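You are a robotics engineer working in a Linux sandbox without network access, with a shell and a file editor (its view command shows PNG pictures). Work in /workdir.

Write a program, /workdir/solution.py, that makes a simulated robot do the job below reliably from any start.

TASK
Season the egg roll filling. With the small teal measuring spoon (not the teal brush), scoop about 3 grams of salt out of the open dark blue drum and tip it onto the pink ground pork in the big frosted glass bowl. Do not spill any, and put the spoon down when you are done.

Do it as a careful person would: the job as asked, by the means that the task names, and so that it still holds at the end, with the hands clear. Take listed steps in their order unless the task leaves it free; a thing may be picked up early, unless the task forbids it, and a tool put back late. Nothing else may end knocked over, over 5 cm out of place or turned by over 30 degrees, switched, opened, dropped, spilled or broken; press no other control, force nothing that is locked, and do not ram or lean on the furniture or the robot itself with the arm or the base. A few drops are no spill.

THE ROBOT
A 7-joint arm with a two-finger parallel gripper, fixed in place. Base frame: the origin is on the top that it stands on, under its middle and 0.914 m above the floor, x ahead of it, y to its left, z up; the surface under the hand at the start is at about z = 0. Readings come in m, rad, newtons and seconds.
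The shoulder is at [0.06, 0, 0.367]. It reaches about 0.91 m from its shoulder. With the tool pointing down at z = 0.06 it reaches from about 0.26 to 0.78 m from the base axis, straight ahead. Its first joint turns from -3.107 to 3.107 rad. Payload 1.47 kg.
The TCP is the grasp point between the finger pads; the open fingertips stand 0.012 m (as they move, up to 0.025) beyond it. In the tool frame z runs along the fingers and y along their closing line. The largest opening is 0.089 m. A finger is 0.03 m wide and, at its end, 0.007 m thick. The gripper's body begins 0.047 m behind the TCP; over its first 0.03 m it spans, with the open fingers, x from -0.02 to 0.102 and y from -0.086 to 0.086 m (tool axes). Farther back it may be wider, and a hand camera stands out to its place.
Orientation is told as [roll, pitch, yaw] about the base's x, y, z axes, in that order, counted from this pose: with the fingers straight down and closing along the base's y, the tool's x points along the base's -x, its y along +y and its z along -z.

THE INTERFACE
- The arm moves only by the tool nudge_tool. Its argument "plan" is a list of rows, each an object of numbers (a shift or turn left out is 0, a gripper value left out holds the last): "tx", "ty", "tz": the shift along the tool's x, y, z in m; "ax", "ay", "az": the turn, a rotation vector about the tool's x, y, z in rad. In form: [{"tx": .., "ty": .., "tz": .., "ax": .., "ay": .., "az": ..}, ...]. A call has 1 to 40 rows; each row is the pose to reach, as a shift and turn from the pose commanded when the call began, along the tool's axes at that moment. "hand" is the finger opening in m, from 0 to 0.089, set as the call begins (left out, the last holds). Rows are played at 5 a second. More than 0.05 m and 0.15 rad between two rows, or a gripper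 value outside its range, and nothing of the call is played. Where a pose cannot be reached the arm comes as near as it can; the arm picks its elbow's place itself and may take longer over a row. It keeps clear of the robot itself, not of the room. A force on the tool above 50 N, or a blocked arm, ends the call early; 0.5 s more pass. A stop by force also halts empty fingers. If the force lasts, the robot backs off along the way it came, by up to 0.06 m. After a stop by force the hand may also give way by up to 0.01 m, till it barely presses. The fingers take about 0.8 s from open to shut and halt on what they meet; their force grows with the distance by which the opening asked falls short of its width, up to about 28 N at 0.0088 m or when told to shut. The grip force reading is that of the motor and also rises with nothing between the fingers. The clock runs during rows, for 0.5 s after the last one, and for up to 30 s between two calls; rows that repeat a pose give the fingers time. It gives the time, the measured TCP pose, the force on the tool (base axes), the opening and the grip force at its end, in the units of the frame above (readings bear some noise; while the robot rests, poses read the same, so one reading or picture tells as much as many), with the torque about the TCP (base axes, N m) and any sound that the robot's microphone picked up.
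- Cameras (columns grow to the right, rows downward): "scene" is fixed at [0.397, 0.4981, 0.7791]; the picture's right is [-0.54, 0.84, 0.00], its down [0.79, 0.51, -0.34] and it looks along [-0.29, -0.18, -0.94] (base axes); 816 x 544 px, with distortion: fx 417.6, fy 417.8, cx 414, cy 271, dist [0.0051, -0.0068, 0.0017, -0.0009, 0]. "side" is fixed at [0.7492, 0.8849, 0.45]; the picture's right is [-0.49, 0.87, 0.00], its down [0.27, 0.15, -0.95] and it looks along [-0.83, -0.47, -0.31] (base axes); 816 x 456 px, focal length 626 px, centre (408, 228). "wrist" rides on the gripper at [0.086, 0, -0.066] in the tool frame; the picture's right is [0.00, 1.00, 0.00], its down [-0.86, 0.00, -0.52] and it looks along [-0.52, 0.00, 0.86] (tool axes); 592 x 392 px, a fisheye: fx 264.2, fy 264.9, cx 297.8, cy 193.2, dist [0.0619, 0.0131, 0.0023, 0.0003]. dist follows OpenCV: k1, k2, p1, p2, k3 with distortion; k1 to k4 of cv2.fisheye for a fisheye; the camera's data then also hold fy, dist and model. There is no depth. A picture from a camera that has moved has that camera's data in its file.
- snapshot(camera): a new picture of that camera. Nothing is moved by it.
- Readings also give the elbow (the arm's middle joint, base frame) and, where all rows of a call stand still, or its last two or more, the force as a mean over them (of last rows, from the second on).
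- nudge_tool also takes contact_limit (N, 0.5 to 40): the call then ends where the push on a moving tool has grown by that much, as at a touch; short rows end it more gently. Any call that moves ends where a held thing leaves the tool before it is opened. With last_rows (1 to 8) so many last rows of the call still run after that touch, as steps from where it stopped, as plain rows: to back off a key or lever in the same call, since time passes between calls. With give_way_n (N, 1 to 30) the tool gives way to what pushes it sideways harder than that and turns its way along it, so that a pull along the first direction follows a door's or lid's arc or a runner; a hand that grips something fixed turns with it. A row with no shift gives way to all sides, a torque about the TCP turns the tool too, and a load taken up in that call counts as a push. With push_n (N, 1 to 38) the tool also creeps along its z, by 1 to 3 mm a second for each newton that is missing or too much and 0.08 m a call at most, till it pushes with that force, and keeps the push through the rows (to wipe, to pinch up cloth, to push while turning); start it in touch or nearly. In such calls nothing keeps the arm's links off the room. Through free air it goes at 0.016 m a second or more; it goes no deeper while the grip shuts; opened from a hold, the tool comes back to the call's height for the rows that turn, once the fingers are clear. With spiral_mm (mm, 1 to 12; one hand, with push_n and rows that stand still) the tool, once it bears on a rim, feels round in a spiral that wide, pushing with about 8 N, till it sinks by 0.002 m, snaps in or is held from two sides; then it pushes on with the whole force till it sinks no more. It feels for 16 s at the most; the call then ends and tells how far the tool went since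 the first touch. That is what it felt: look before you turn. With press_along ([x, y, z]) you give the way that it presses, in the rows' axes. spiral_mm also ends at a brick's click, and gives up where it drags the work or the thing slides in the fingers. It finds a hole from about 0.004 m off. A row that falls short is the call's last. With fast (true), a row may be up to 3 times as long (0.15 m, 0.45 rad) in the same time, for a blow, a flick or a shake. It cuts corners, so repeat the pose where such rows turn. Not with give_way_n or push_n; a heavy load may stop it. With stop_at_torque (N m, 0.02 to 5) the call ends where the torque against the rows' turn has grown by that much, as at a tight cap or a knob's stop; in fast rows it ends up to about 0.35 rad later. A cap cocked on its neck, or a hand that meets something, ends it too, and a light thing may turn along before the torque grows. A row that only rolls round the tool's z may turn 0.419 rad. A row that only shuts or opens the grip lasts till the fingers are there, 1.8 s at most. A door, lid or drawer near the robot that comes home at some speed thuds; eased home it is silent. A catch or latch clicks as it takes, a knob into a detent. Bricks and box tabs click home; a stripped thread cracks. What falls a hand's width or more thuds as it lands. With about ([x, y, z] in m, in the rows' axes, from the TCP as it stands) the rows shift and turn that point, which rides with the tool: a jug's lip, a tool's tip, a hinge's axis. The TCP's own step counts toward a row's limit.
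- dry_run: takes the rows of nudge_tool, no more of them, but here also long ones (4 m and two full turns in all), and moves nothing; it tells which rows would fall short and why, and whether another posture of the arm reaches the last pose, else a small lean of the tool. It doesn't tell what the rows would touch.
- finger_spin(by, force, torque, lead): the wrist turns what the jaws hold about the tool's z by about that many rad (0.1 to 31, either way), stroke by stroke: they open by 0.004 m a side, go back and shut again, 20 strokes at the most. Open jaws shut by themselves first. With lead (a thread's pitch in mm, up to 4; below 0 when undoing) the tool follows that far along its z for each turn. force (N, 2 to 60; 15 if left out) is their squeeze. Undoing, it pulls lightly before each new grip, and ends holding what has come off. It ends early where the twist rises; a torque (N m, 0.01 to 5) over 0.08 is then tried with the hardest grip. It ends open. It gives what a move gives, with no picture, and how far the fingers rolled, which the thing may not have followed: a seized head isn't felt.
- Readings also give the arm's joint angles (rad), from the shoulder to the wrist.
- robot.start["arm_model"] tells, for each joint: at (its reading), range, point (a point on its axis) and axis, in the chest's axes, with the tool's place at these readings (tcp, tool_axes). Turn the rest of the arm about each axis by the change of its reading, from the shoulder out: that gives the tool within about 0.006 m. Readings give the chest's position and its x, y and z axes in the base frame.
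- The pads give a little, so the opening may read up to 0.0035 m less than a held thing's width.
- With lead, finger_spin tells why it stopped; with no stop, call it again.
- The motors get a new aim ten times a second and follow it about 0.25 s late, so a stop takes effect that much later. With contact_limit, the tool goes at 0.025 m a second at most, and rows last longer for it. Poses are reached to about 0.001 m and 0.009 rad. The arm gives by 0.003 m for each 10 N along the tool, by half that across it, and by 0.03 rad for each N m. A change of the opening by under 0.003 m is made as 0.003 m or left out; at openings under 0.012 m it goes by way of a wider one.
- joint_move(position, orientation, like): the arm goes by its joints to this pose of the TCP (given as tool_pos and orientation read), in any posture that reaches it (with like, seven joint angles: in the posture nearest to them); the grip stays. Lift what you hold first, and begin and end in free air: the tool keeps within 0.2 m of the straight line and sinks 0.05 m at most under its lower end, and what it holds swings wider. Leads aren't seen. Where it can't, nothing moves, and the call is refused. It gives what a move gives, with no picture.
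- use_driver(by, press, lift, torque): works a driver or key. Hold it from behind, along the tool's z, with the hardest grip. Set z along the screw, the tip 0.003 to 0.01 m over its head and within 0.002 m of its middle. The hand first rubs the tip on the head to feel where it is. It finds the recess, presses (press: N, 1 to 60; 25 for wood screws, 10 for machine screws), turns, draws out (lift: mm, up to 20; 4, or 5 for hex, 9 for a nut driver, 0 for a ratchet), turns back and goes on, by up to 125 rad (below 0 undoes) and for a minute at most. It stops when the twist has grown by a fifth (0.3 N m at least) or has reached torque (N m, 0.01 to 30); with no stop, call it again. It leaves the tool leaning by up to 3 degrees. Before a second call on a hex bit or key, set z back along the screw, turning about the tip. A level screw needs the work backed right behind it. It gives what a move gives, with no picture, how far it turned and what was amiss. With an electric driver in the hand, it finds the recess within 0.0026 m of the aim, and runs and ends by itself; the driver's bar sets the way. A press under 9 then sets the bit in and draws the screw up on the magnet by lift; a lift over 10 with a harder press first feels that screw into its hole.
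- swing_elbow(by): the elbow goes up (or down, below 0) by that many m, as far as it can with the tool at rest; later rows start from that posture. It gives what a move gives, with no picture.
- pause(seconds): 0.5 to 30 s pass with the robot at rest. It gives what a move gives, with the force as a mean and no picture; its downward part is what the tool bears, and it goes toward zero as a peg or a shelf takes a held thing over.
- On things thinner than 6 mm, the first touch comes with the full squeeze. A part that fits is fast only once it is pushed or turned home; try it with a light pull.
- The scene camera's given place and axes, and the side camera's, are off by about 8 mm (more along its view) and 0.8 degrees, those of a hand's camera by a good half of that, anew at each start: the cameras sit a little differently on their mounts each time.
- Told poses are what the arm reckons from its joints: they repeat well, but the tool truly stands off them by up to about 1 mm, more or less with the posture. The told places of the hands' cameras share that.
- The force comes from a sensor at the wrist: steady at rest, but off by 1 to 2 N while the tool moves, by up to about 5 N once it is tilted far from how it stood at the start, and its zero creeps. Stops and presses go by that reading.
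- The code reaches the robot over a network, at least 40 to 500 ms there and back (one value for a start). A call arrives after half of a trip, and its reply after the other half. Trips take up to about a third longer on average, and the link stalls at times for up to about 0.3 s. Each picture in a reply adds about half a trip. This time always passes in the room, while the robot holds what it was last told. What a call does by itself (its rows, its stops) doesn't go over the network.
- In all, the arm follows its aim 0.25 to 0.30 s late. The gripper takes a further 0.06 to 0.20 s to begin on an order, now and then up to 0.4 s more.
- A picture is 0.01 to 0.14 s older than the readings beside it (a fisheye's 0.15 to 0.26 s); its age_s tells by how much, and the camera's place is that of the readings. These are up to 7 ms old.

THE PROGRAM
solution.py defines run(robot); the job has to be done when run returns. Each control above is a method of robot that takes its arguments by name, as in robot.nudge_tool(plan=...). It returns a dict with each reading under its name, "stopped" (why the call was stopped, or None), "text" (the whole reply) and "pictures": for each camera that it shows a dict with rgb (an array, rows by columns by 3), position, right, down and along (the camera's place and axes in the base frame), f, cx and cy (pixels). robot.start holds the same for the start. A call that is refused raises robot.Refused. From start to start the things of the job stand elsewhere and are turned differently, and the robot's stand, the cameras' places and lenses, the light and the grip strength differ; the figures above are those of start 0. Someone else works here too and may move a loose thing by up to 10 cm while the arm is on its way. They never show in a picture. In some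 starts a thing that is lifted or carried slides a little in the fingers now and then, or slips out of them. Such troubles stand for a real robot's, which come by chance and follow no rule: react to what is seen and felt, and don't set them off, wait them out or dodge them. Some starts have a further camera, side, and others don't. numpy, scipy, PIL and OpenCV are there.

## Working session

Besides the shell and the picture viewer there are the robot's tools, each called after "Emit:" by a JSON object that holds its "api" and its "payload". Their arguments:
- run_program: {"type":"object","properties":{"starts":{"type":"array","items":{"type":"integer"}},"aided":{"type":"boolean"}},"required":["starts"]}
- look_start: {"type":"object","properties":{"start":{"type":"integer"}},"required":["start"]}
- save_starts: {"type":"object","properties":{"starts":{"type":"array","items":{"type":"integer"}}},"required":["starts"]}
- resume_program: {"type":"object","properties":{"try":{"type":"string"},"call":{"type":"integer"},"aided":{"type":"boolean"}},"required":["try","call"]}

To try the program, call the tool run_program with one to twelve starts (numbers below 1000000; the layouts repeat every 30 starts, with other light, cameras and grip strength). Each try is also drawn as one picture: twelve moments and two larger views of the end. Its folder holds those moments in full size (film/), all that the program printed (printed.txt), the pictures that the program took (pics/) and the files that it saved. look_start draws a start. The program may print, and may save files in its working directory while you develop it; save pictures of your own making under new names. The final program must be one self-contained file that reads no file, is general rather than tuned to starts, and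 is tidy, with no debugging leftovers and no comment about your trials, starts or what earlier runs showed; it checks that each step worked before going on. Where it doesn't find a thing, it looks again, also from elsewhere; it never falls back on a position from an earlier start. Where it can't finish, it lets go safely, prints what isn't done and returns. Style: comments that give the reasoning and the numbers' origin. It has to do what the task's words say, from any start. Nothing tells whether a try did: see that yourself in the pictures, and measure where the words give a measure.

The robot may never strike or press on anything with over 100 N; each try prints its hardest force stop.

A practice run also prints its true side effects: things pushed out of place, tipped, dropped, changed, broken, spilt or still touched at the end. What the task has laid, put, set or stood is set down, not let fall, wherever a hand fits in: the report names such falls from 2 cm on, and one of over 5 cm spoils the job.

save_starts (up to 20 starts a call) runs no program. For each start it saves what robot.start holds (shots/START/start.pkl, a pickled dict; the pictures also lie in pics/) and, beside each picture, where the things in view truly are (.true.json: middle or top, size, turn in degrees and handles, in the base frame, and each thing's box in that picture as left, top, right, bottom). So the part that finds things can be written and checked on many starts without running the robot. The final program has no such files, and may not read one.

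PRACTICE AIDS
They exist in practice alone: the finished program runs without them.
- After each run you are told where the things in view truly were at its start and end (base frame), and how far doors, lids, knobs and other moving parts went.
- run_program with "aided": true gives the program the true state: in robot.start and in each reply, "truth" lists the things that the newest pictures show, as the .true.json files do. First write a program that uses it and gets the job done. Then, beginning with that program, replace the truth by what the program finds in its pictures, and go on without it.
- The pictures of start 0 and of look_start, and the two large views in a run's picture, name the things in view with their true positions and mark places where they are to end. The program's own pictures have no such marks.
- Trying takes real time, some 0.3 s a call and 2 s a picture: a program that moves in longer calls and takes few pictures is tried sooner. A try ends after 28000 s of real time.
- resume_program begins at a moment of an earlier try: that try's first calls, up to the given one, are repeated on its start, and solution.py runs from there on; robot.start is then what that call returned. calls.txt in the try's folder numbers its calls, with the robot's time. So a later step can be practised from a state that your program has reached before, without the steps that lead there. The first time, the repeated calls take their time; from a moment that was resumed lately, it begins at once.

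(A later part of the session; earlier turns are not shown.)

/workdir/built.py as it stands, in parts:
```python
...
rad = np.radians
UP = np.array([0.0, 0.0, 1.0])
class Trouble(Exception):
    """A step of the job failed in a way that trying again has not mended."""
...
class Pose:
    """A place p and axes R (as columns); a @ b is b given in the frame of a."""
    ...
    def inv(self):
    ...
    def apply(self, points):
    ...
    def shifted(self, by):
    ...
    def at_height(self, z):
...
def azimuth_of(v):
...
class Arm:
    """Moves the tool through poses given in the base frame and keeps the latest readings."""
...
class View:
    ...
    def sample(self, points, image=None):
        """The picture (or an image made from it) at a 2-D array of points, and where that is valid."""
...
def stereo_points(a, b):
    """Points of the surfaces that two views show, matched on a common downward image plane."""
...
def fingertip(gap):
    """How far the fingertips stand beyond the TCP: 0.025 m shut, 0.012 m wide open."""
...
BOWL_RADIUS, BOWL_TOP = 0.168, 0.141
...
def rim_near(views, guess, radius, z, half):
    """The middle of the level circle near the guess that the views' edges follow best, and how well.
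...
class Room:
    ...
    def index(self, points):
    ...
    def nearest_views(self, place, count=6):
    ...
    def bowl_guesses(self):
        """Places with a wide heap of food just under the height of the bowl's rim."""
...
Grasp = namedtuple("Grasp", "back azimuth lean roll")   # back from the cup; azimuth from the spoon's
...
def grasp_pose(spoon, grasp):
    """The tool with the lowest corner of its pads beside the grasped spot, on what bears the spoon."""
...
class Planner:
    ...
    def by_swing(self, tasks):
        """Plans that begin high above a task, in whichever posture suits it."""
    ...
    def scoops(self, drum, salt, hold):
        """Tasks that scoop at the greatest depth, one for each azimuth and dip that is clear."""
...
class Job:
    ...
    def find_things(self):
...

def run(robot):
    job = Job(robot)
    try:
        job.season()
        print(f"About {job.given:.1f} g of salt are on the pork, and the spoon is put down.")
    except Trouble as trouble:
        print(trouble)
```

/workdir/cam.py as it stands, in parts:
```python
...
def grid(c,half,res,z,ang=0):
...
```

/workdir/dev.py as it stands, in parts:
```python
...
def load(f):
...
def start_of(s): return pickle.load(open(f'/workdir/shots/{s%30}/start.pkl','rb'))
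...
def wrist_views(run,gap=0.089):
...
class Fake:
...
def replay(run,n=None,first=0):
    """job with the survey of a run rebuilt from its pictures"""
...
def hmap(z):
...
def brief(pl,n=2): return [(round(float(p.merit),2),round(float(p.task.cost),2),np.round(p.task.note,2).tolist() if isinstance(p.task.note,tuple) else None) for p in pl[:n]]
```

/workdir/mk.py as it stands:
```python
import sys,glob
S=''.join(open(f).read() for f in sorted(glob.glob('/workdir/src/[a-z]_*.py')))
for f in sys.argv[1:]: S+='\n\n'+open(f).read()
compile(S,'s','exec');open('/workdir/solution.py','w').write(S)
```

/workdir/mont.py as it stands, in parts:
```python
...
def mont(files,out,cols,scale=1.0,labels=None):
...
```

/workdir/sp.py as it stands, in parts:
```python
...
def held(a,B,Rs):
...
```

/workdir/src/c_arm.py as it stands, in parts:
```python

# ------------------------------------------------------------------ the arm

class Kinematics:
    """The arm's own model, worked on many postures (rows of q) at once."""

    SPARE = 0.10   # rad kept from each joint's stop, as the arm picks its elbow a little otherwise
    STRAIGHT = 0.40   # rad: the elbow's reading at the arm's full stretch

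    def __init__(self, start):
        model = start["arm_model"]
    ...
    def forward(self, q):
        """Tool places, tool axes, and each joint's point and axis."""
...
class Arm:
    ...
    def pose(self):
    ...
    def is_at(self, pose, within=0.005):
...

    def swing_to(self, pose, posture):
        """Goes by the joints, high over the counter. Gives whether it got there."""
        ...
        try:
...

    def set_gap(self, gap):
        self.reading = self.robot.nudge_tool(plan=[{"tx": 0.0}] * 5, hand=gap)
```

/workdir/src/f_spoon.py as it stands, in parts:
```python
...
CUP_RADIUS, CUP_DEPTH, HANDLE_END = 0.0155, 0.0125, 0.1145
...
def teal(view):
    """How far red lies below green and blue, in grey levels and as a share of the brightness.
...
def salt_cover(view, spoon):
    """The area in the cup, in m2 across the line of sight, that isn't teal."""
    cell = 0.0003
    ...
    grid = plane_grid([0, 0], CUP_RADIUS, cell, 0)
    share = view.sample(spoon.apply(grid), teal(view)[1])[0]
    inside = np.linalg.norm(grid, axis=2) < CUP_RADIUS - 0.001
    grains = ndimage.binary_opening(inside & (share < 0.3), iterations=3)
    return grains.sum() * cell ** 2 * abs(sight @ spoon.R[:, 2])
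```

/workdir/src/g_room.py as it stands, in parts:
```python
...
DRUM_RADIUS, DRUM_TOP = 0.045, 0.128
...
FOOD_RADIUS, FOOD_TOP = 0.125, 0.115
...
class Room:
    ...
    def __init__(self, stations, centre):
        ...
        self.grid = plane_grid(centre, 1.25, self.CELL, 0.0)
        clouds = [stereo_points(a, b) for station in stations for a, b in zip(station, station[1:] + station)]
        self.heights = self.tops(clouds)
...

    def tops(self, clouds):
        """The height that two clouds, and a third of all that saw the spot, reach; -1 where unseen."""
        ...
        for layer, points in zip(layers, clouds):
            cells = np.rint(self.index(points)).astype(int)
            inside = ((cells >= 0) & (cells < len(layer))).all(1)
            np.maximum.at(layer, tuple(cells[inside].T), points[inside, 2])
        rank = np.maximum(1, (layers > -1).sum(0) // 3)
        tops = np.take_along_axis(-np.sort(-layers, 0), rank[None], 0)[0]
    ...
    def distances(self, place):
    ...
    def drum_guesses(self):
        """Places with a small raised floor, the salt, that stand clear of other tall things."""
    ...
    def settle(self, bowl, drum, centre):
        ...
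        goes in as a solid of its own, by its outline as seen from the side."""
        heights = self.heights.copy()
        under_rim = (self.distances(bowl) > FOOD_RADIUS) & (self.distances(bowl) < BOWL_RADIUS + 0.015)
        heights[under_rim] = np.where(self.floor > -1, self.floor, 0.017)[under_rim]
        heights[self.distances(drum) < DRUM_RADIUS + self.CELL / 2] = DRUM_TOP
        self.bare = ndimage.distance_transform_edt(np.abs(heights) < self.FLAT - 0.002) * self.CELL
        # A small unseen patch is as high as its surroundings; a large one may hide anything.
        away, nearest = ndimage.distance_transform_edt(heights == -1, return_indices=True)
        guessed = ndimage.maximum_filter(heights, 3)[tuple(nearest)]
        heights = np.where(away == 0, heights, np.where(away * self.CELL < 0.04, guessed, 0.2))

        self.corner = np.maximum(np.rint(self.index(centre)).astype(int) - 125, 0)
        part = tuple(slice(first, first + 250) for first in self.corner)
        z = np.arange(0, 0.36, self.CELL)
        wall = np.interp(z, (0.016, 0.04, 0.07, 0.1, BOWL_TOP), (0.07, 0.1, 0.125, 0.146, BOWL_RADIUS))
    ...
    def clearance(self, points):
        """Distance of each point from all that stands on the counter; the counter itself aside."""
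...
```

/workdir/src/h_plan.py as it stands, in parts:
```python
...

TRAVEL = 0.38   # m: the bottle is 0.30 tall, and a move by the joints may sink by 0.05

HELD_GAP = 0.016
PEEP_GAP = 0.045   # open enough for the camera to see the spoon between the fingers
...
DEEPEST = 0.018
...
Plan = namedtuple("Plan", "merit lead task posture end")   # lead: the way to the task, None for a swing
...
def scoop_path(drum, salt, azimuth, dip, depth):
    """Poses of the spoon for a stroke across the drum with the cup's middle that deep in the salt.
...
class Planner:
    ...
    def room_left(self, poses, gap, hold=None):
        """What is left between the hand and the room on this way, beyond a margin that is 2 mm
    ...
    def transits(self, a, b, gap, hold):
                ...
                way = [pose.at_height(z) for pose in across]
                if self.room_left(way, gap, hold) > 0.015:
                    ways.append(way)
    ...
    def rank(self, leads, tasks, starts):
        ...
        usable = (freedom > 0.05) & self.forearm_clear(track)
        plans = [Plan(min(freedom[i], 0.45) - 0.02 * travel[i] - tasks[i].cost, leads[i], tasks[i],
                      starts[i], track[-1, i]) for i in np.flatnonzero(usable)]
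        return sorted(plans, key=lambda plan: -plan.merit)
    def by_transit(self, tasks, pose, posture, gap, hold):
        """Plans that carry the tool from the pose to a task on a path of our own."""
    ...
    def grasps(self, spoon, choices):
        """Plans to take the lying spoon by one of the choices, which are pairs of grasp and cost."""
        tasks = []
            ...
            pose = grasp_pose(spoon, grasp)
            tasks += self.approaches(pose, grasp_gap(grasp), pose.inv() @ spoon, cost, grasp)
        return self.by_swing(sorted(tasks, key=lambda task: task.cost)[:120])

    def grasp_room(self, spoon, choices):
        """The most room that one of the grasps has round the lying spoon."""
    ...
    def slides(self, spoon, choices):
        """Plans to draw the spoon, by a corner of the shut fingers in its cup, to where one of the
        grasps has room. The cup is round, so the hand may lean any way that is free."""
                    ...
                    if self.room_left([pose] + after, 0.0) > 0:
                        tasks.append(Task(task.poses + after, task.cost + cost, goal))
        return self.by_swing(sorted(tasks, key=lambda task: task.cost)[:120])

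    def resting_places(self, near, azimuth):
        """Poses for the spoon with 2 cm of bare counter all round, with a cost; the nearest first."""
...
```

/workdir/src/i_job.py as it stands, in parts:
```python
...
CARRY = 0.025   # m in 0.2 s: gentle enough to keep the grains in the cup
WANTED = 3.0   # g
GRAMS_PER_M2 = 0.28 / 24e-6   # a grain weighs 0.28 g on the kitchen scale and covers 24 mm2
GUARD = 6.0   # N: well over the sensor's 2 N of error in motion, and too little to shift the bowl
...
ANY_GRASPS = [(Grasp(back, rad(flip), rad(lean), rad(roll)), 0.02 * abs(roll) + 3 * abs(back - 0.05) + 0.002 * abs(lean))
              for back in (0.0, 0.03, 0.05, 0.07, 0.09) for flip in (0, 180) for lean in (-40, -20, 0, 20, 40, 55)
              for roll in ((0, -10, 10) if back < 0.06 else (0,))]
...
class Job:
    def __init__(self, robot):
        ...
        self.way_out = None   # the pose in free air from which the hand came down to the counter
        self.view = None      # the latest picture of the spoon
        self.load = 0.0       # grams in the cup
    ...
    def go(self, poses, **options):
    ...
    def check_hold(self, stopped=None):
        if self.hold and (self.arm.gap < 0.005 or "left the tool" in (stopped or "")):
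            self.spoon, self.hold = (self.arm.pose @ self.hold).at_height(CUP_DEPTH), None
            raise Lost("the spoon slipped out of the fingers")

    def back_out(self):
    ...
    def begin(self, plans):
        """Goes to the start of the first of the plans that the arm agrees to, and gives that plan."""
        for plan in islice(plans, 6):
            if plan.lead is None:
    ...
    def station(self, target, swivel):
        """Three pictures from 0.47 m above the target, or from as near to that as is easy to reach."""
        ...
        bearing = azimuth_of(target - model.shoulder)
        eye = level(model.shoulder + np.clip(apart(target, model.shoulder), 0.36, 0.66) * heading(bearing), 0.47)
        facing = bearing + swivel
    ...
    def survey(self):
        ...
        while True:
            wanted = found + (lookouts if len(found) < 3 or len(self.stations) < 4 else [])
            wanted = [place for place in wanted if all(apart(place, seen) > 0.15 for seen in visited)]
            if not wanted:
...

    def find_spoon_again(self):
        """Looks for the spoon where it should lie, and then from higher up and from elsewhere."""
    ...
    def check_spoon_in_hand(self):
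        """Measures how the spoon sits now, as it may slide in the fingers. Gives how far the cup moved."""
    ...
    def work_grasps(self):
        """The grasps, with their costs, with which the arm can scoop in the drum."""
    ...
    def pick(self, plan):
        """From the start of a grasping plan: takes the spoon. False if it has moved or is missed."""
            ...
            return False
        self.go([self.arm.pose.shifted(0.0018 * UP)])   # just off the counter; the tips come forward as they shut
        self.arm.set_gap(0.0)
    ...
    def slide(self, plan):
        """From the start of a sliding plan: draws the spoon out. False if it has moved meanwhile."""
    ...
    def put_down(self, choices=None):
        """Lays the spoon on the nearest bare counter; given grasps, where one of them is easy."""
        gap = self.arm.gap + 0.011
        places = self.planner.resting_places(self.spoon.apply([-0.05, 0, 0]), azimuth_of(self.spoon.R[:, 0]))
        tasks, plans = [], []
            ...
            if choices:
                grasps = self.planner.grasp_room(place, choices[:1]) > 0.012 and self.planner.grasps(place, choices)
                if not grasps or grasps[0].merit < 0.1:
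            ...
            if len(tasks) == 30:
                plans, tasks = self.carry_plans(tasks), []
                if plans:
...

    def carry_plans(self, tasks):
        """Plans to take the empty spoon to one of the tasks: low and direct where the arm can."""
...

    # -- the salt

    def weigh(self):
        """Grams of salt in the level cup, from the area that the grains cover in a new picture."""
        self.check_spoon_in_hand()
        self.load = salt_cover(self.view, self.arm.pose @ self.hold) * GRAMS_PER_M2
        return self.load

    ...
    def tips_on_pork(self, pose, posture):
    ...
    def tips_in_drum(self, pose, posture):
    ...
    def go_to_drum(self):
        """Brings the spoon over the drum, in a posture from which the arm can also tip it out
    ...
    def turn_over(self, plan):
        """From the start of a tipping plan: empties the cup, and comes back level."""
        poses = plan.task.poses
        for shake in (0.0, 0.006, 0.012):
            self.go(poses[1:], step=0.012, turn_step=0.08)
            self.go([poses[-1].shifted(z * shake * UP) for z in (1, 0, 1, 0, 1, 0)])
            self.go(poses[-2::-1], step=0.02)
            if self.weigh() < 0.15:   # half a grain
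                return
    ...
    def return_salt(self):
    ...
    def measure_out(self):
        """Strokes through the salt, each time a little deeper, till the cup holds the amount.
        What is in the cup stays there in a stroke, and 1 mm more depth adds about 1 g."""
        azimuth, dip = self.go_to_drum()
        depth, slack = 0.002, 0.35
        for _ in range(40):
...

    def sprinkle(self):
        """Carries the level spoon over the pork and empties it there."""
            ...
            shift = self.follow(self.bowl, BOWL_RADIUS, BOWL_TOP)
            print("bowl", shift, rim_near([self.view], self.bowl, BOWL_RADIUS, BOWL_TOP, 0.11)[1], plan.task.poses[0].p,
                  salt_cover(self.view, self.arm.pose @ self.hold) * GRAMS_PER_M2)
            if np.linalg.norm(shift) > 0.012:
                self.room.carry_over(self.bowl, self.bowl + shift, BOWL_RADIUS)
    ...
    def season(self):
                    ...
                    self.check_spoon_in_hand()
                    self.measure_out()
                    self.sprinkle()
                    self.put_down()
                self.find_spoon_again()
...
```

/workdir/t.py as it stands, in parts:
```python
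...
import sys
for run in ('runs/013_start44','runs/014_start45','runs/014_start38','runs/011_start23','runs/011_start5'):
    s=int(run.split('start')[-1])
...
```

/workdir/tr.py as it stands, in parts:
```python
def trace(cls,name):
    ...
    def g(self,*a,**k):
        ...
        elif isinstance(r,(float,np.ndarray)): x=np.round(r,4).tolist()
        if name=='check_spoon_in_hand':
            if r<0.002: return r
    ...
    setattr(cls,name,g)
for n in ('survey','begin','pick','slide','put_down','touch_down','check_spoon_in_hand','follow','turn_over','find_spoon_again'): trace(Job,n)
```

```bash
cd /workdir && cat > t2.py <<'EOF'
from dev import *
job=Job(Fake(start_of(74)));st,m=pickle.load(open('v/J017_start74_0.pkl','rb'))
job.stations=st;job.find_things();R=job.room
print(m.p,job.bowl,job.pork,job.drum,[(g[:2].round(2),round(rim_near(R.nearest_views(g),g,BOWL_RADIUS,BOWL_TOP,.062)[1],2)) for g in R.bowl_guesses()])
c=np.rint(R.index(np.array([0.6,0.0,0]))).astype(int)
z=R.heights[c[0]-100:c[0]+100,c[1]-100:c[1]+100]
im=cv2.resize(hmap(z)[::-1,::-1],None,fx=3,fy=3,interpolation=0)
V=[v.rgb[...,::-1] for v in wrist_views('runs/017_start74')[1][1::3]]
mont(V,'v/b.png',3,0.4)
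b=cv2.imread('v/b.png');H=max(600,b.shape[0]);M=np.zeros((H,600+b.shape[1],3),np.uint8);M[:600,:600]=im;M[:b.shape[0],600:]=b
cv2.imwrite('v/a.png',M)
print([v.told.p.round(2) for v in wrist_views('runs/017_start74')[1][1::3]])
job=replay('runs/017_start68');P=job.planner
job.hold=grasp_pose(job.spoon,Grasp(.075,0,rad(30),0)).inv()@job.spoon
pl=P.by_swing(P.scoops(job.drum,job.salt,job.hold))
L=[(p.task.poses[0].p.tolist(),p.task.poses[0].R.tolist(),p.posture.tolist()) for p in pl[:3]]
open('x3.py','w').write(f'''
def run(robot):
    print(np.round(robot.start['joint angles'],2),robot.start['tool_pos'])
    for p,R,q in {L}:
        turned=Rotation.from_matrix(np.array(R) @ Arm.FINGERS_DOWN.T).as_euler("xyz")
        for kw in (dict(like=q),dict()):
            try: r=robot.joint_move(position=p,orientation=turned.tolist(),**kw);print('ok',np.round(q,2),np.round(r['joint angles'],2));return
            except robot.Refused as e: print(np.round(q,2),len(kw),e)
''')
EOF
python t2.py; python mk.py x3.py
```

```text
[0.0043 0.0019 0.0094] None None [ 0.8633 -0.211   0.    ] [(array([0.78, 0.1 ]), np.float64(0.21)), (array([ 0.08, -0.01]), np.float64(0.12)), (array([0.35, 0.3 ]), np.float64(0.13)), (array([0.7 , 0.16]), np.float64(0.03)), (array([0.45, 0.2 ]), np.float64(0.13))]
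[array([ 0.43, -0.25,  0.47]), array([ 0.74, -0.16,  0.47]), array([ 0.46, -0.05,  0.47]), array([ 0.26, -0.34,  0.47]), array([ 0.46, -0.57,  0.47]), array([0.4 , 0.22, 0.47]), array([0.65, 0.36, 0.47]), array([-0.  , -0.69,  0.47]), array([0.14, 0.39, 0.47]), array([0.22, 0.68, 0.47]), array([-0.34,  0.57,  0.47])]
```

View /workdir/v/a.png

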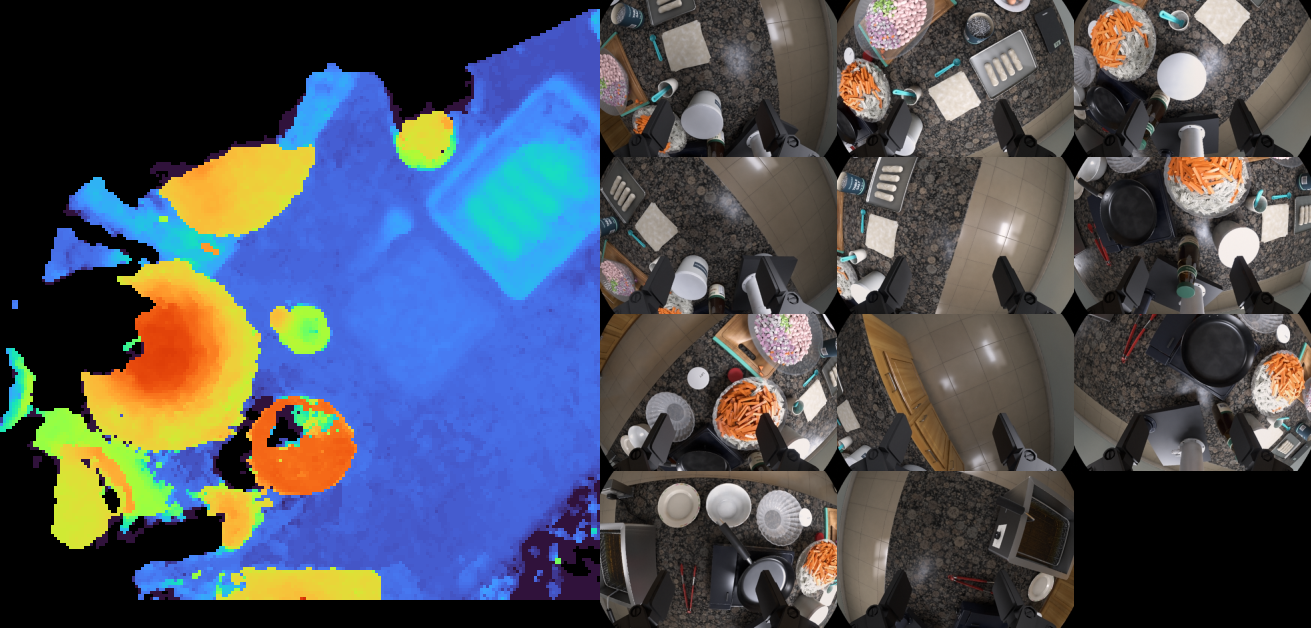

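Emit:
{"api": "resume_program", "payload": {"try": "runs/017_start68", "call": 56}}

```text
start 68: the program ran to its end; ended at 115 s after 4 calls; force stops 0; side effects: measuring spoon is still touched; picture: runs/018_start68/film.png
truly, at the start (base frame, m): teal measuring spoon middle [0.068, 0.462, 0.003], turned -141.0 degrees; salt drum middle [0.26, 0.46, 0.064], turned 0.0 degrees; frosted glass bowl middle [0.02, 0.676, 0.078], turned 0.0 degrees; teal pastry brush middle [-0.112, 0.391, 0.062], turned 109.0 degrees; carrot piece middle [-0.149, 0.597, 0.02], turned 100.0 degrees; carrot piece middle [-0.136, 0.624, 0.023], turned 20.0 degrees; brush cup middle [-0.105, 0.375, 0.038], turned 0.0 degrees; big fluted bowl middle [-0.297, 0.511, 0.054], turned 0.0 degrees; cornstarch lid middle [-0.245, 0.247, 0.148], turned 0.0 degrees; garlic powder lid middle [-0.24, 0.665, 0.008], turned 0.0 degrees; oyster sauce cap middle [-0.426, 0.25, 0.29], turned 112.0 degrees; cornstarch canister middle [-0.245, 0.247, 0.076], turned 0.0 degrees; cutting board middle [0.028, 0.734, 0.008], turned 8.0 degrees; egg roll wrapper middle [0.041, 0.26, 0.005], its own corners [[-0.057, 0.177, 0.003], [0.12, 0.161, 0.005], [0.136, 0.339, 0.005], [-0.041, 0.355, 0.004]], 100% lying open
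truly, at the end (base frame, m): teal measuring spoon middle [0.213, 0.473, 0.35], turned 164.0 degrees; salt drum middle [0.26, 0.46, 0.064], turned 0.0 degrees; frosted glass bowl middle [0.02, 0.676, 0.078], turned 0.0 degrees; egg roll middle [0.237, 0.27, 0.018], turned 87.0 degrees; egg roll middle [0.282, 0.27, 0.018], turned 90.0 degrees; egg roll middle [0.327, 0.27, 0.018], turned 93.0 degrees; teal pastry brush middle [-0.112, 0.391, 0.062], turned 109.0 degrees
[ 1.18  0.26  0.87  1.76  2.37 -1.19 -1.52] [0.0468, 0.4457, 0.3805]
[ 1.47  0.28  0.03  1.56 -0.4   1.52  2.08] 1 it found no way there; nothing moved
[ 1.47  0.28  0.03  1.56 -0.4   1.52  2.08] 0 it found no way there; nothing moved
[ 1.35  0.12  0.17  1.78 -0.46  1.38  1.9 ] 1 it found no way there; nothing moved
ok [ 1.35  0.12  0.17  1.78 -0.46  1.38  1.9 ] [ 1.36  0.77  0.37  0.92  2.47 -1.66 -1.23]
```

```bash
cd /workdir && python - <<'EOF'
def sub(p,*pairs):
    s=open(p).read()
    for a,b in pairs:
        if isinstance(a,tuple): i=s.index(a[0]);j=s.index(a[1],i) if a[1] else len(s);s=s[:i]+b+s[j:]
        else:
            assert a in s,a
            s=s.replace(a,b)
    open(p,'w').write(s)
open('ed.py','w').write('''def sub(p,*pairs):
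    s=open(p).read()
    for a,b in pairs:
        if isinstance(a,tuple): i=s.index(a[0]);j=s.index(a[1],i) if a[1] else len(s);s=s[:i]+b+s[j:]
        else:
            assert a in s,a
            s=s.replace(a,b)
    open(p,'w').write(s)
''')
sub('src/c_arm.py',(("    def swing_to","    def set_gap"),'''    def swing_to(self, pose, posture, splits=2):
        """Goes by the joints, high over the counter. Gives whether it got there.

        A flip of the wrist swings the tool too wide for one move, so it is made in halves."""
        turned = Rotation.from_matrix(pose.R @ self.FINGERS_DOWN.T).as_euler("xyz")
        try:
            self.reading = self.robot.joint_move(position=pose.p.tolist(), orientation=turned.tolist(),
                                                 like=posture.tolist())
        except self.robot.Refused:
            halfway = (self.joints + posture) / 2
            (p,), (R,), _, _ = self.model.forward(halfway[None])
            between = Pose(p, R).at_height(max(p[2], TRAVEL + 0.05))
            return splits > 0 and self.swing_to(between, halfway, splits - 1) and self.swing_to(pose, posture, splits - 1)
        return self.is_at(pose, 0.01)

'''),("class Kinematics:","TRAVEL = 0.41   # m: the bottle is 0.30 tall, and a move by the joints may sink by 0.05\n\n\nclass Kinematics:"),
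("# ------------------------------------------------------------------ the arm\n\n","# ------------------------------------------------------------------ the arm\n\n"))
sub('src/h_plan.py',("TRAVEL = 0.38   # m: the bottle is 0.30 tall, and a move by the joints may sink by 0.05\n\n",""),
("self.room_left(way, gap, hold) > 0.015","self.room_left(way, gap, hold) > 0.022"),
("        plans = [Plan(min(freedom[i], 0.45) - 0.02 * travel[i] - tasks[i].cost, leads[i], tasks[i],\n                      starts[i], track[-1, i]) for i in np.flatnonzero(usable)]",
 "        flipped = track[-1, :, 5] < -0.7   # a wrist bent backwards has little range left for the work\n        merit = np.minimum(freedom, 0.45) - 0.02 * travel - 0.15 * flipped\n        plans = [Plan(merit[i] - tasks[i].cost, leads[i], tasks[i], starts[i], track[-1, i])\n                 for i in np.flatnonzero(usable)]"),
('''        """Plans to take the lying spoon by one''','''        """Tasks that take the lying spoon by one'''),
('''(grasp), pose.inv() @ spoon, cost, grasp)
        return self.by_swing(sorted(tasks, key=lambda task: task.cost)[:120])''','''(grasp), pose.inv() @ spoon, cost, grasp)
        return sorted(tasks, key=lambda task: task.cost)[:120]'''),
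('''        """Plans to draw the spoon''','''        """Tasks that draw the spoon'''),
('''task.cost + cost, goal))
        return self.by_swing(sorted(tasks, key=lambda task: task.cost)[:120])''','''task.cost + cost, goal))
        return sorted(tasks, key=lambda task: task.cost)[:120]'''))
sub('src/g_room.py',(("        clouds = [stereo_points","    def tops"),'''        pairs = [pair for station in stations for pair in zip(station, station[1:] + station)]
        self.eyes, self.clouds = [a.pose.p for a, _ in pairs], [stereo_points(a, b) for a, b in pairs]
        self.heights = self.tops(self.clouds)
        self.floor = self.tops([cloud[cloud[:, 2] < 0.035] for cloud in self.clouds])   # under overhangs too

    def index(self, points):
        return (np.asarray(points)[..., :2] - self.grid[0, 0, :2]) / self.CELL

    def cells(self, points):
        return tuple(np.clip(np.rint(self.index(points)).astype(int), 0, len(self.grid) - 1).T)

    def ceilings(self):
        """How high each spot can be at most, as lines of sight of two clouds have passed over it."""
        levels = np.arange(0.02, 0.37, 0.02)
        passes = np.zeros(levels.shape + self.heights.shape, np.uint8)
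        for eye, cloud in zip(self.eyes, self.clouds):
            for layer, z in zip(passes, levels):
                rays = cloud[cloud[:, 2] < z - 0.015] - eye
                layer[self.cells(eye + rays * (z - eye[2]) / rays[:, 2:])] += 1
        passes[-1] = 2
        return levels[(passes >= 2).argmax(0)] - 0.03

'''),
('''            cells = np.rint(self.index(points)).astype(int)
            inside = ((cells >= 0) & (cells < len(layer))).all(1)
            np.maximum.at(layer, tuple(cells[inside].T), points[inside, 2])
''','''            np.maximum.at(layer, self.cells(points), points[:, 2])
'''),
(("        heights = self.heights.copy()\n","        self.corner ="),'''        heights = self.heights.copy()
        # What was not seen, and the top of what is tall, counts as high as it could be.
        unsure = (heights == -1) | (heights > 0.1)
        heights[unsure] = np.maximum(heights, np.maximum(self.ceilings(), self.FLAT))[unsure]
        for place, radius, top in ((np.zeros(2), 0.2, 0.12), (bowl, FOOD_RADIUS, 0.15)):   # the robot's stand, the food
            heights[(self.distances(place) < radius) & (heights > top)] = top
        under_rim = (self.distances(bowl) >= FOOD_RADIUS) & (self.distances(bowl) < BOWL_RADIUS + 0.015)
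        heights[under_rim] = np.where(self.floor > -1, self.floor, 0.017)[under_rim]
        heights[self.distances(drum) < DRUM_RADIUS + self.CELL / 2] = DRUM_TOP
        self.bare = ndimage.distance_transform_edt(np.abs(heights) < self.FLAT - 0.002) * self.CELL
        self.used = heights

'''))
sub('src/i_job.py',
("for plan in islice(plans, 6):","for plan in islice(plans, 10):"),
('''            wanted = found + (lookouts if len(found) < 3 or len(self.stations) < 4 else [])
''','''            wanted = found + self.hunches() + (lookouts if len(found) < 3 or len(self.stations) < 4 else [])
'''),
('''    def find_spoon_again(self):''','''    def hunches(self):
        """Places where the map so far shows something like a vessel that is still missing."""
        if not self.stations:
            return []
        return ((self.room.bowl_guesses()[:3] if self.pork is None else [])
                + (self.room.drum_guesses()[:2] if self.drum is None else []))

    def find_spoon_again(self):'''),
("self.go([self.arm.pose.shifted(0.0018 * UP)])","self.go([self.arm.pose.shifted(0.001 * UP)])"),
("places = self.planner.resting_places(self.spoon.apply([-0.05, 0, 0]), azimuth_of(self.spoon.R[:, 0]))",
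 "held = self.arm.pose @ self.hold\n        places = self.planner.resting_places(held.apply([-0.05, 0, 0]), azimuth_of(held.R[:, 0]))"),
("grasps = self.planner.grasp_room(place, choices[:1]) > 0.012 and self.planner.grasps(place, choices)",
 "grasps = (self.planner.grasp_room(place, choices[:1]) > 0.012\n                          and self.planner.by_swing(self.planner.grasps(place, choices[:2])))"),
("self.carry_plans(","self.plans_for("),
(("    def carry_plans","    # -- the salt"),'''    def plans_for(self, tasks, least=-np.inf):
        """Plans of at least that merit to get to one of the tasks. The spoon is carried low and
        direct where the arm can; while there is salt in it, the posture is kept."""
        plans = []
        if self.load < EMPTY:
            plans += self.planner.by_swing(tasks)
        if self.hold or self.load >= EMPTY:
            plans += self.planner.by_transit(tasks, self.arm.pose, self.arm.joints, self.arm.gap, self.hold)
        return sorted((plan for plan in plans if plan.merit > least),
                      key=lambda plan: 0.25 * (plan.lead is None) - plan.merit)

    def take_spoon(self):
        """Gets the spoon into a working grasp, moving it first if it lies too tight for one."""
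        self.choices = self.choices or self.work_grasps()
        self.arm.set_gap(PEEP_GAP)
        for _ in range(8):
            grasps, slides = self.planner.grasps, self.planner.slides
            if plan := self.begin(self.plans_for(grasps(self.spoon, self.choices), -0.15)):
                if self.pick(plan):
                    self.check_spoon_in_hand()
                    return
            elif plan := self.begin(self.plans_for(grasps(self.spoon, ANY_GRASPS), -0.2)):
                if self.pick(plan):
                    self.put_down(self.choices)
            elif plan := self.begin(self.plans_for(slides(self.spoon, ANY_GRASPS[::3]))):
                self.slide(plan)
            else:
                raise Trouble("the hand can't get at the spoon")
            self.find_spoon_again()
        raise Trouble("could not get hold of the spoon")

    def renew_grasp(self, least):
        """Lays the spoon down, salt and all, and takes it anew if less than that much of its
        handle is left before the pads. Gives whether it did.

        The handle tapers towards the cup, so each slide brings the cup nearer to the fingers."""
        if -self.hold.inv().apply([-0.013, 0, fingertip(HELD_GAP)])[0] > least:
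            return False
        self.put_down(self.choices)
        self.find_spoon_again()
        self.take_spoon()
        return True

'''),
("        self.view = None ","        self.choices = None   # the grasps that are fit for scooping\n        self.view = None "),
("WANTED = 3.0   # g\n","WANTED, EMPTY = 3.0, 0.15   # g; the second is half a grain\n"),
("            if self.weigh() < 0.15:   # half a grain","            if self.weigh() < EMPTY:"),
(("        poses = plan.task.poses\n        for shake","            if self.weigh() < EMPTY"),'''        poses = plan.task.poses
        for shake in (0.0, 0.006, 0.012):
            self.go(poses[1:] + [poses[-1].shifted(z * shake * UP) for z in (1, 0, 1, 0, 0)], step=0.018, turn_step=0.13)
            self.go(poses[-2::-1], step=0.025, turn_step=0.13)
'''),
(("        azimuth, dip = self.go_to_drum()\n        depth, slack","    def sprinkle"),'''        stroke, depth, slack = None, 0.003, 0.35
        for _ in range(40):
            if self.renew_grasp(0.05) or stroke is None:
                stroke = self.go_to_drum()
            self.load = max(self.load, WANTED)   # till it is weighed
            self.go([spoon @ self.hold.inv() for spoon in scoop_path(self.drum, self.salt, *stroke, depth)],
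                    step=0.005, turn_step=0.08, contact_limit=2 * GUARD)
            missing = WANTED - self.weigh()
            print(f"stroke {depth:.4f} {self.load:.2f}", end="; ")
            if abs(missing + 0.08) < slack:
                return
            if missing > 0:
                depth = min(depth + max(0.0006 * (missing - 0.4), 0.0002), DEEPEST)
            else:
                self.return_salt()
                stroke, depth, slack = None, depth + 0.0005 * missing, min(slack + 0.08, 0.6)
        raise Trouble("could not measure out the salt")

'''),
('''            print("bowl", shift, rim_near([self.view], self.bowl, BOWL_RADIUS, BOWL_TOP, 0.11)[1], plan.task.poses[0].p,
                  salt_cover(self.view, self.arm.pose @ self.hold) * GRAMS_PER_M2)
''','''            print("bowl", round(rim_near([self.view], self.bowl, BOWL_RADIUS, BOWL_TOP, 0.11)[1], 2), (self.arm.pose @ self.hold).p.round(3),
                  round(salt_cover(self.view, self.arm.pose @ self.hold) * GRAMS_PER_M2, 2), end="; ")
'''),
('''                    self.check_spoon_in_hand()
                    self.measure_out()
''','''                    self.measure_out()
                    self.renew_grasp(0.06)
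'''),
("(self.arm.pose @ self.hold).at_height(CUP_DEPTH), None\n","(self.arm.pose @ self.hold).at_height(CUP_DEPTH), None\n            self.load = 0.0\n"))
sub('src/f_spoon.py',('''    share = view.sample(spoon.apply(grid), teal(view)[1])[0]
    inside = np.linalg.norm(grid, axis=2) < CUP_RADIUS - 0.001
''','''    share, valid = view.sample(spoon.apply(grid), teal(view)[1])
    inside = valid & (np.linalg.norm(grid, axis=2) < CUP_RADIUS - 0.001)
'''))
EOF
cat > t2.py <<'EOF'
from dev import *
ims=[]
for run,n in (('runs/017_start53',5),('runs/017_start60',4),('runs/017_start68',4),('runs/013_start44',None),('runs/014_start45',None),('runs/013_start31',None)):
    job=replay(run,n);R=job.room;P=job.planner
    c=np.rint(R.index((job.bowl+job.drum+job.spoon.p)/3*0.8)).astype(int)
    ims.append(cv2.resize(hmap(R.used[c[0]-120:c[0]+120,c[1]-120:c[1]+120])[::-1,::-1],None,fx=2,fy=2,interpolation=0))
    t=time.time();ch=job.work_grasps()
    a=job.plans_for(P.grasps(job.spoon,ch));b=job.plans_for(P.grasps(job.spoon,ANY_GRASPS))
    g=min(ch,key=lambda x:x[1])[0];job.hold=grasp_pose(job.spoon,g).inv()@job.spoon
    pl=P.by_swing(P.scoops(job.drum,job.salt,job.hold));p=pl[0]
    print(run,len(ch),brief(a,1),brief(b,1),len(pl),len(job.tips_on_pork(p.task.poses[-1],p.end)),len(job.tips_in_drum(p.task.poses[-1],p.end)),round(time.time()-t))
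mont(ims,'v/a.png',3)
EOF
python t2.py
```

```text
runs/017_start53 10 [] [(-0.08, 0.5, [0.0, 3.14, 0.35, 0.0])] 40 4 6 6
runs/017_start60 10 [] [(0.16, 0.26, [0.0, 0.0, 0.0, 0.0])] 37 5 4 5
runs/017_start68 10 [(0.12, 0.3, [0.08, 0.0, 0.52, 0.0])] [(0.22, 0.2, [0.09, 0.0, 0.35, 0.0])] 47 5 6 6Traceback (most recent call last):
  File "/workdir/t2.py", line 7, in <module>
    t=time.time();ch=job.work_grasps()
                     ~~~~~~~~~~~~~~~^^
  File "/workdir/built.py", line 1196, in work_grasps
    raise Trouble("the drum is out of reach")
built.Trouble: the drum is out of reach
```

View /workdir/v/a.png

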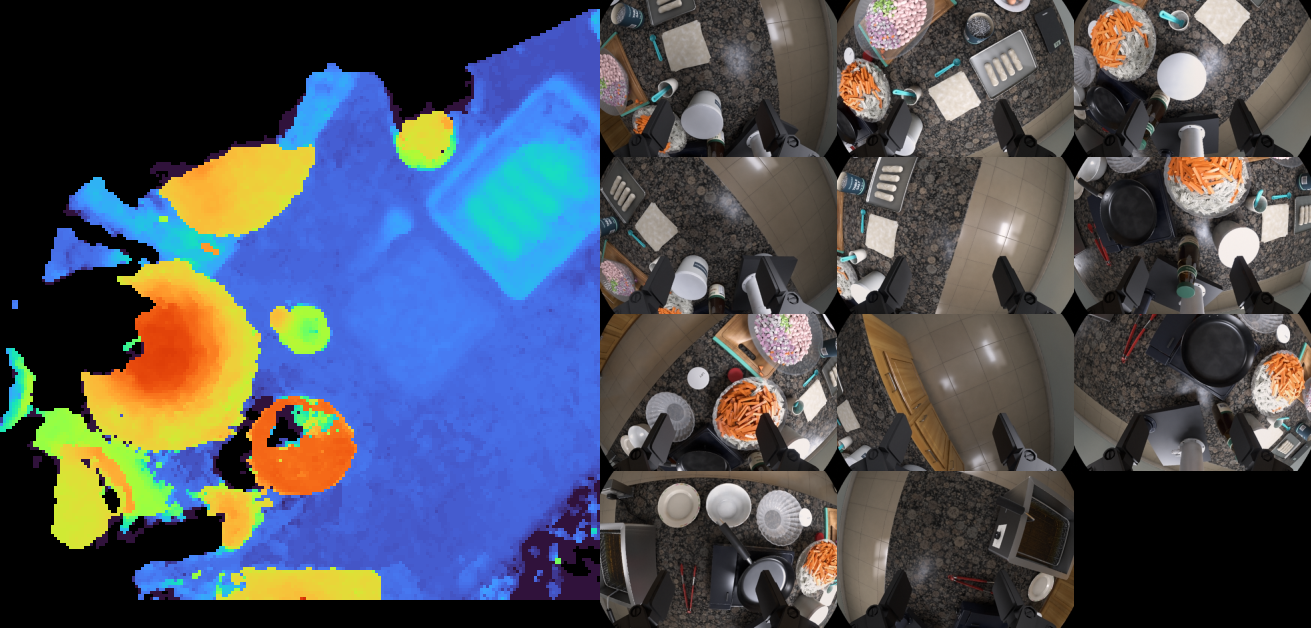

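```bash
cd /workdir && cat > t2.py <<'EOF'
from dev import *
ims=[]
for run,n in (('runs/017_start53',5),('runs/017_start60',4),('runs/017_start68',4),('runs/013_start44',None),('runs/014_start45',None),('runs/013_start31',None)):
    job=replay(run,n);R=job.room;P=job.planner
    c=np.rint(R.index((job.bowl+job.drum+job.spoon.p)/3*0.8)).astype(int)
    ims.append(cv2.resize(hmap(R.used[c[0]-110:c[0]+110,c[1]-110:c[1]+110])[::-1,::-1],None,fx=2,fy=2,interpolation=0))
    if '44' in run:
        hold=grasp_pose(job.spoon,Grasp(.085,0,rad(60),0)).inv()@job.spoon
        print([np.degrees(t.note).round().tolist() for t in P.scoops(job.drum,job.salt,hold)])
mont(ims,'v/a.png',3)
EOF
python t2.py
```

```text
[[45.0, 55.0], [45.0, 38.0], [60.0, 38.0], [75.0, 38.0]]
```

View /workdir/v/a.png

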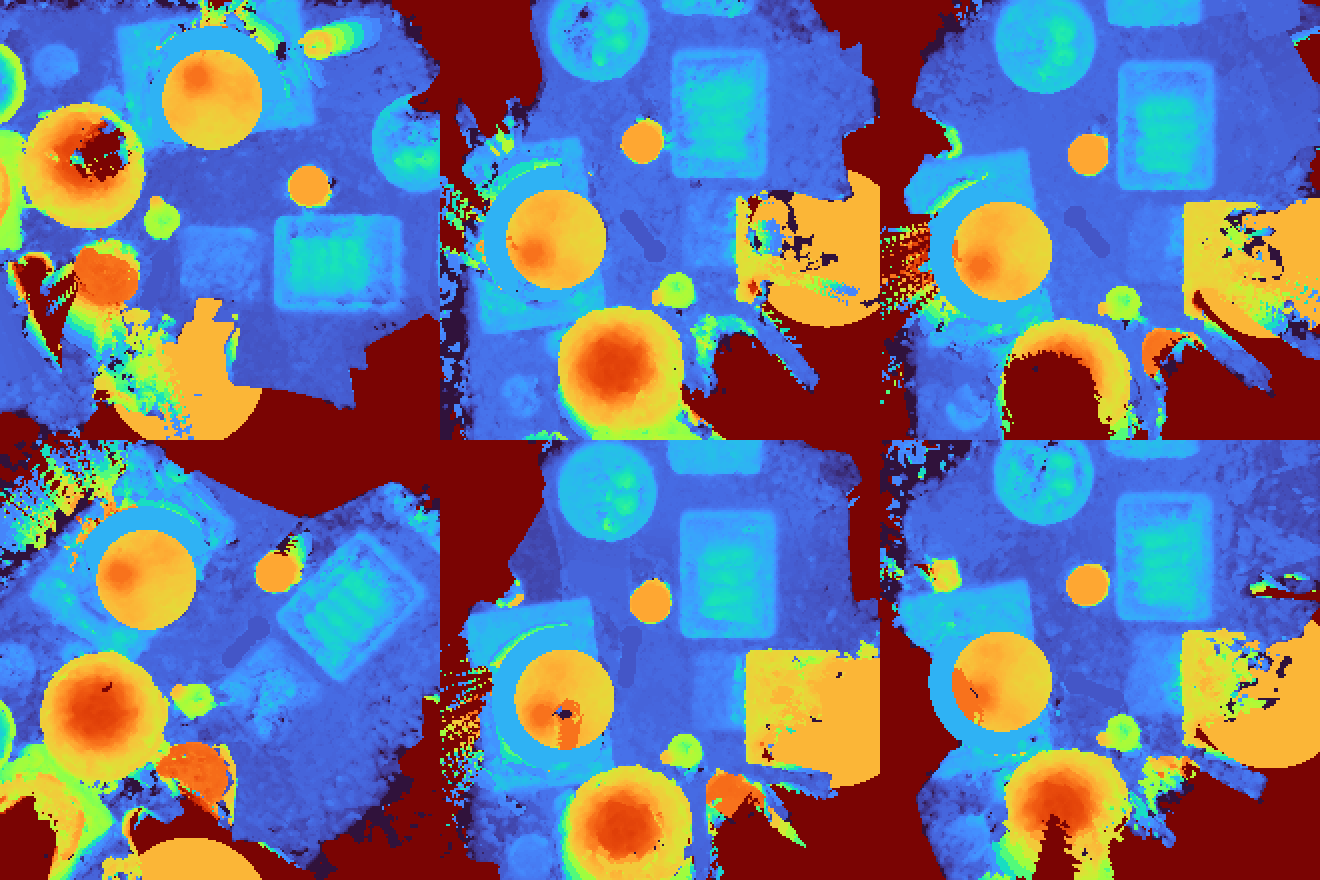

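```bash
cd /workdir && python - <<'EOF'
from ed import sub
sub('src/g_room.py',("        return levels[(passes >= 2).argmax(0)] - 0.03","        return ndimage.grey_opening(levels[(passes >= 2).argmax(0)], 5) - 0.03   # tall things are 25 mm wide"))
sub('src/i_job.py',("0.36, 0.66) * heading","0.36, 0.73) * heading"))
EOF
cat > t2.py <<'EOF'
from dev import *
for run,n in (('runs/013_start44',None),('runs/014_start45',None),('runs/013_start31',None),('runs/017_start53',5)):
    job=replay(run,n);R=job.room;P=job.planner
    t=time.time();ch=job.work_grasps()
    a=job.plans_for(P.grasps(job.spoon,ch));b=job.plans_for(P.grasps(job.spoon,ANY_GRASPS))
    g=min(ch,key=lambda x:x[1])[0];job.hold=grasp_pose(job.spoon,g).inv()@job.spoon
    pl=P.by_swing(P.scoops(job.drum,job.salt,job.hold));p=pl[0]
    print(run,len(ch),brief(a,1),brief(b,1),len(pl),len(job.tips_on_pork(p.task.poses[-1],p.end)),len(job.tips_in_drum(p.task.poses[-1],p.end)),round(time.time()-t))
print(R.clearance(np.array([[.25,.376,z] for z in (.28,.3,.33,.36)])))
EOF
python t2.py; sed -i "s/'turn_over',/'turn_over','renew_grasp',/; s/        if name=='check_spoon_in_hand':/        if r is False and name=='renew_grasp': return r\n        if name=='check_spoon_in_hand':/" tr.py; python mk.py tr.py
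```

```text
runs/013_start44 2 [] [(0.31, 0.12, [0.05, 3.14, 0.0, 0.0])] 6 6 4 6
runs/014_start45 10 [] [] 47 6 6 6
runs/013_start31 10 [] [(0.3, 0.12, [0.07, 3.14, 0.0, 0.0])] 46 7 5 7
runs/017_start53 10 [] [(-0.08, 0.5, [0.0, 3.14, 0.35, 0.0])] 40 4 6 8
[0.    0.    0.    0.025]
```

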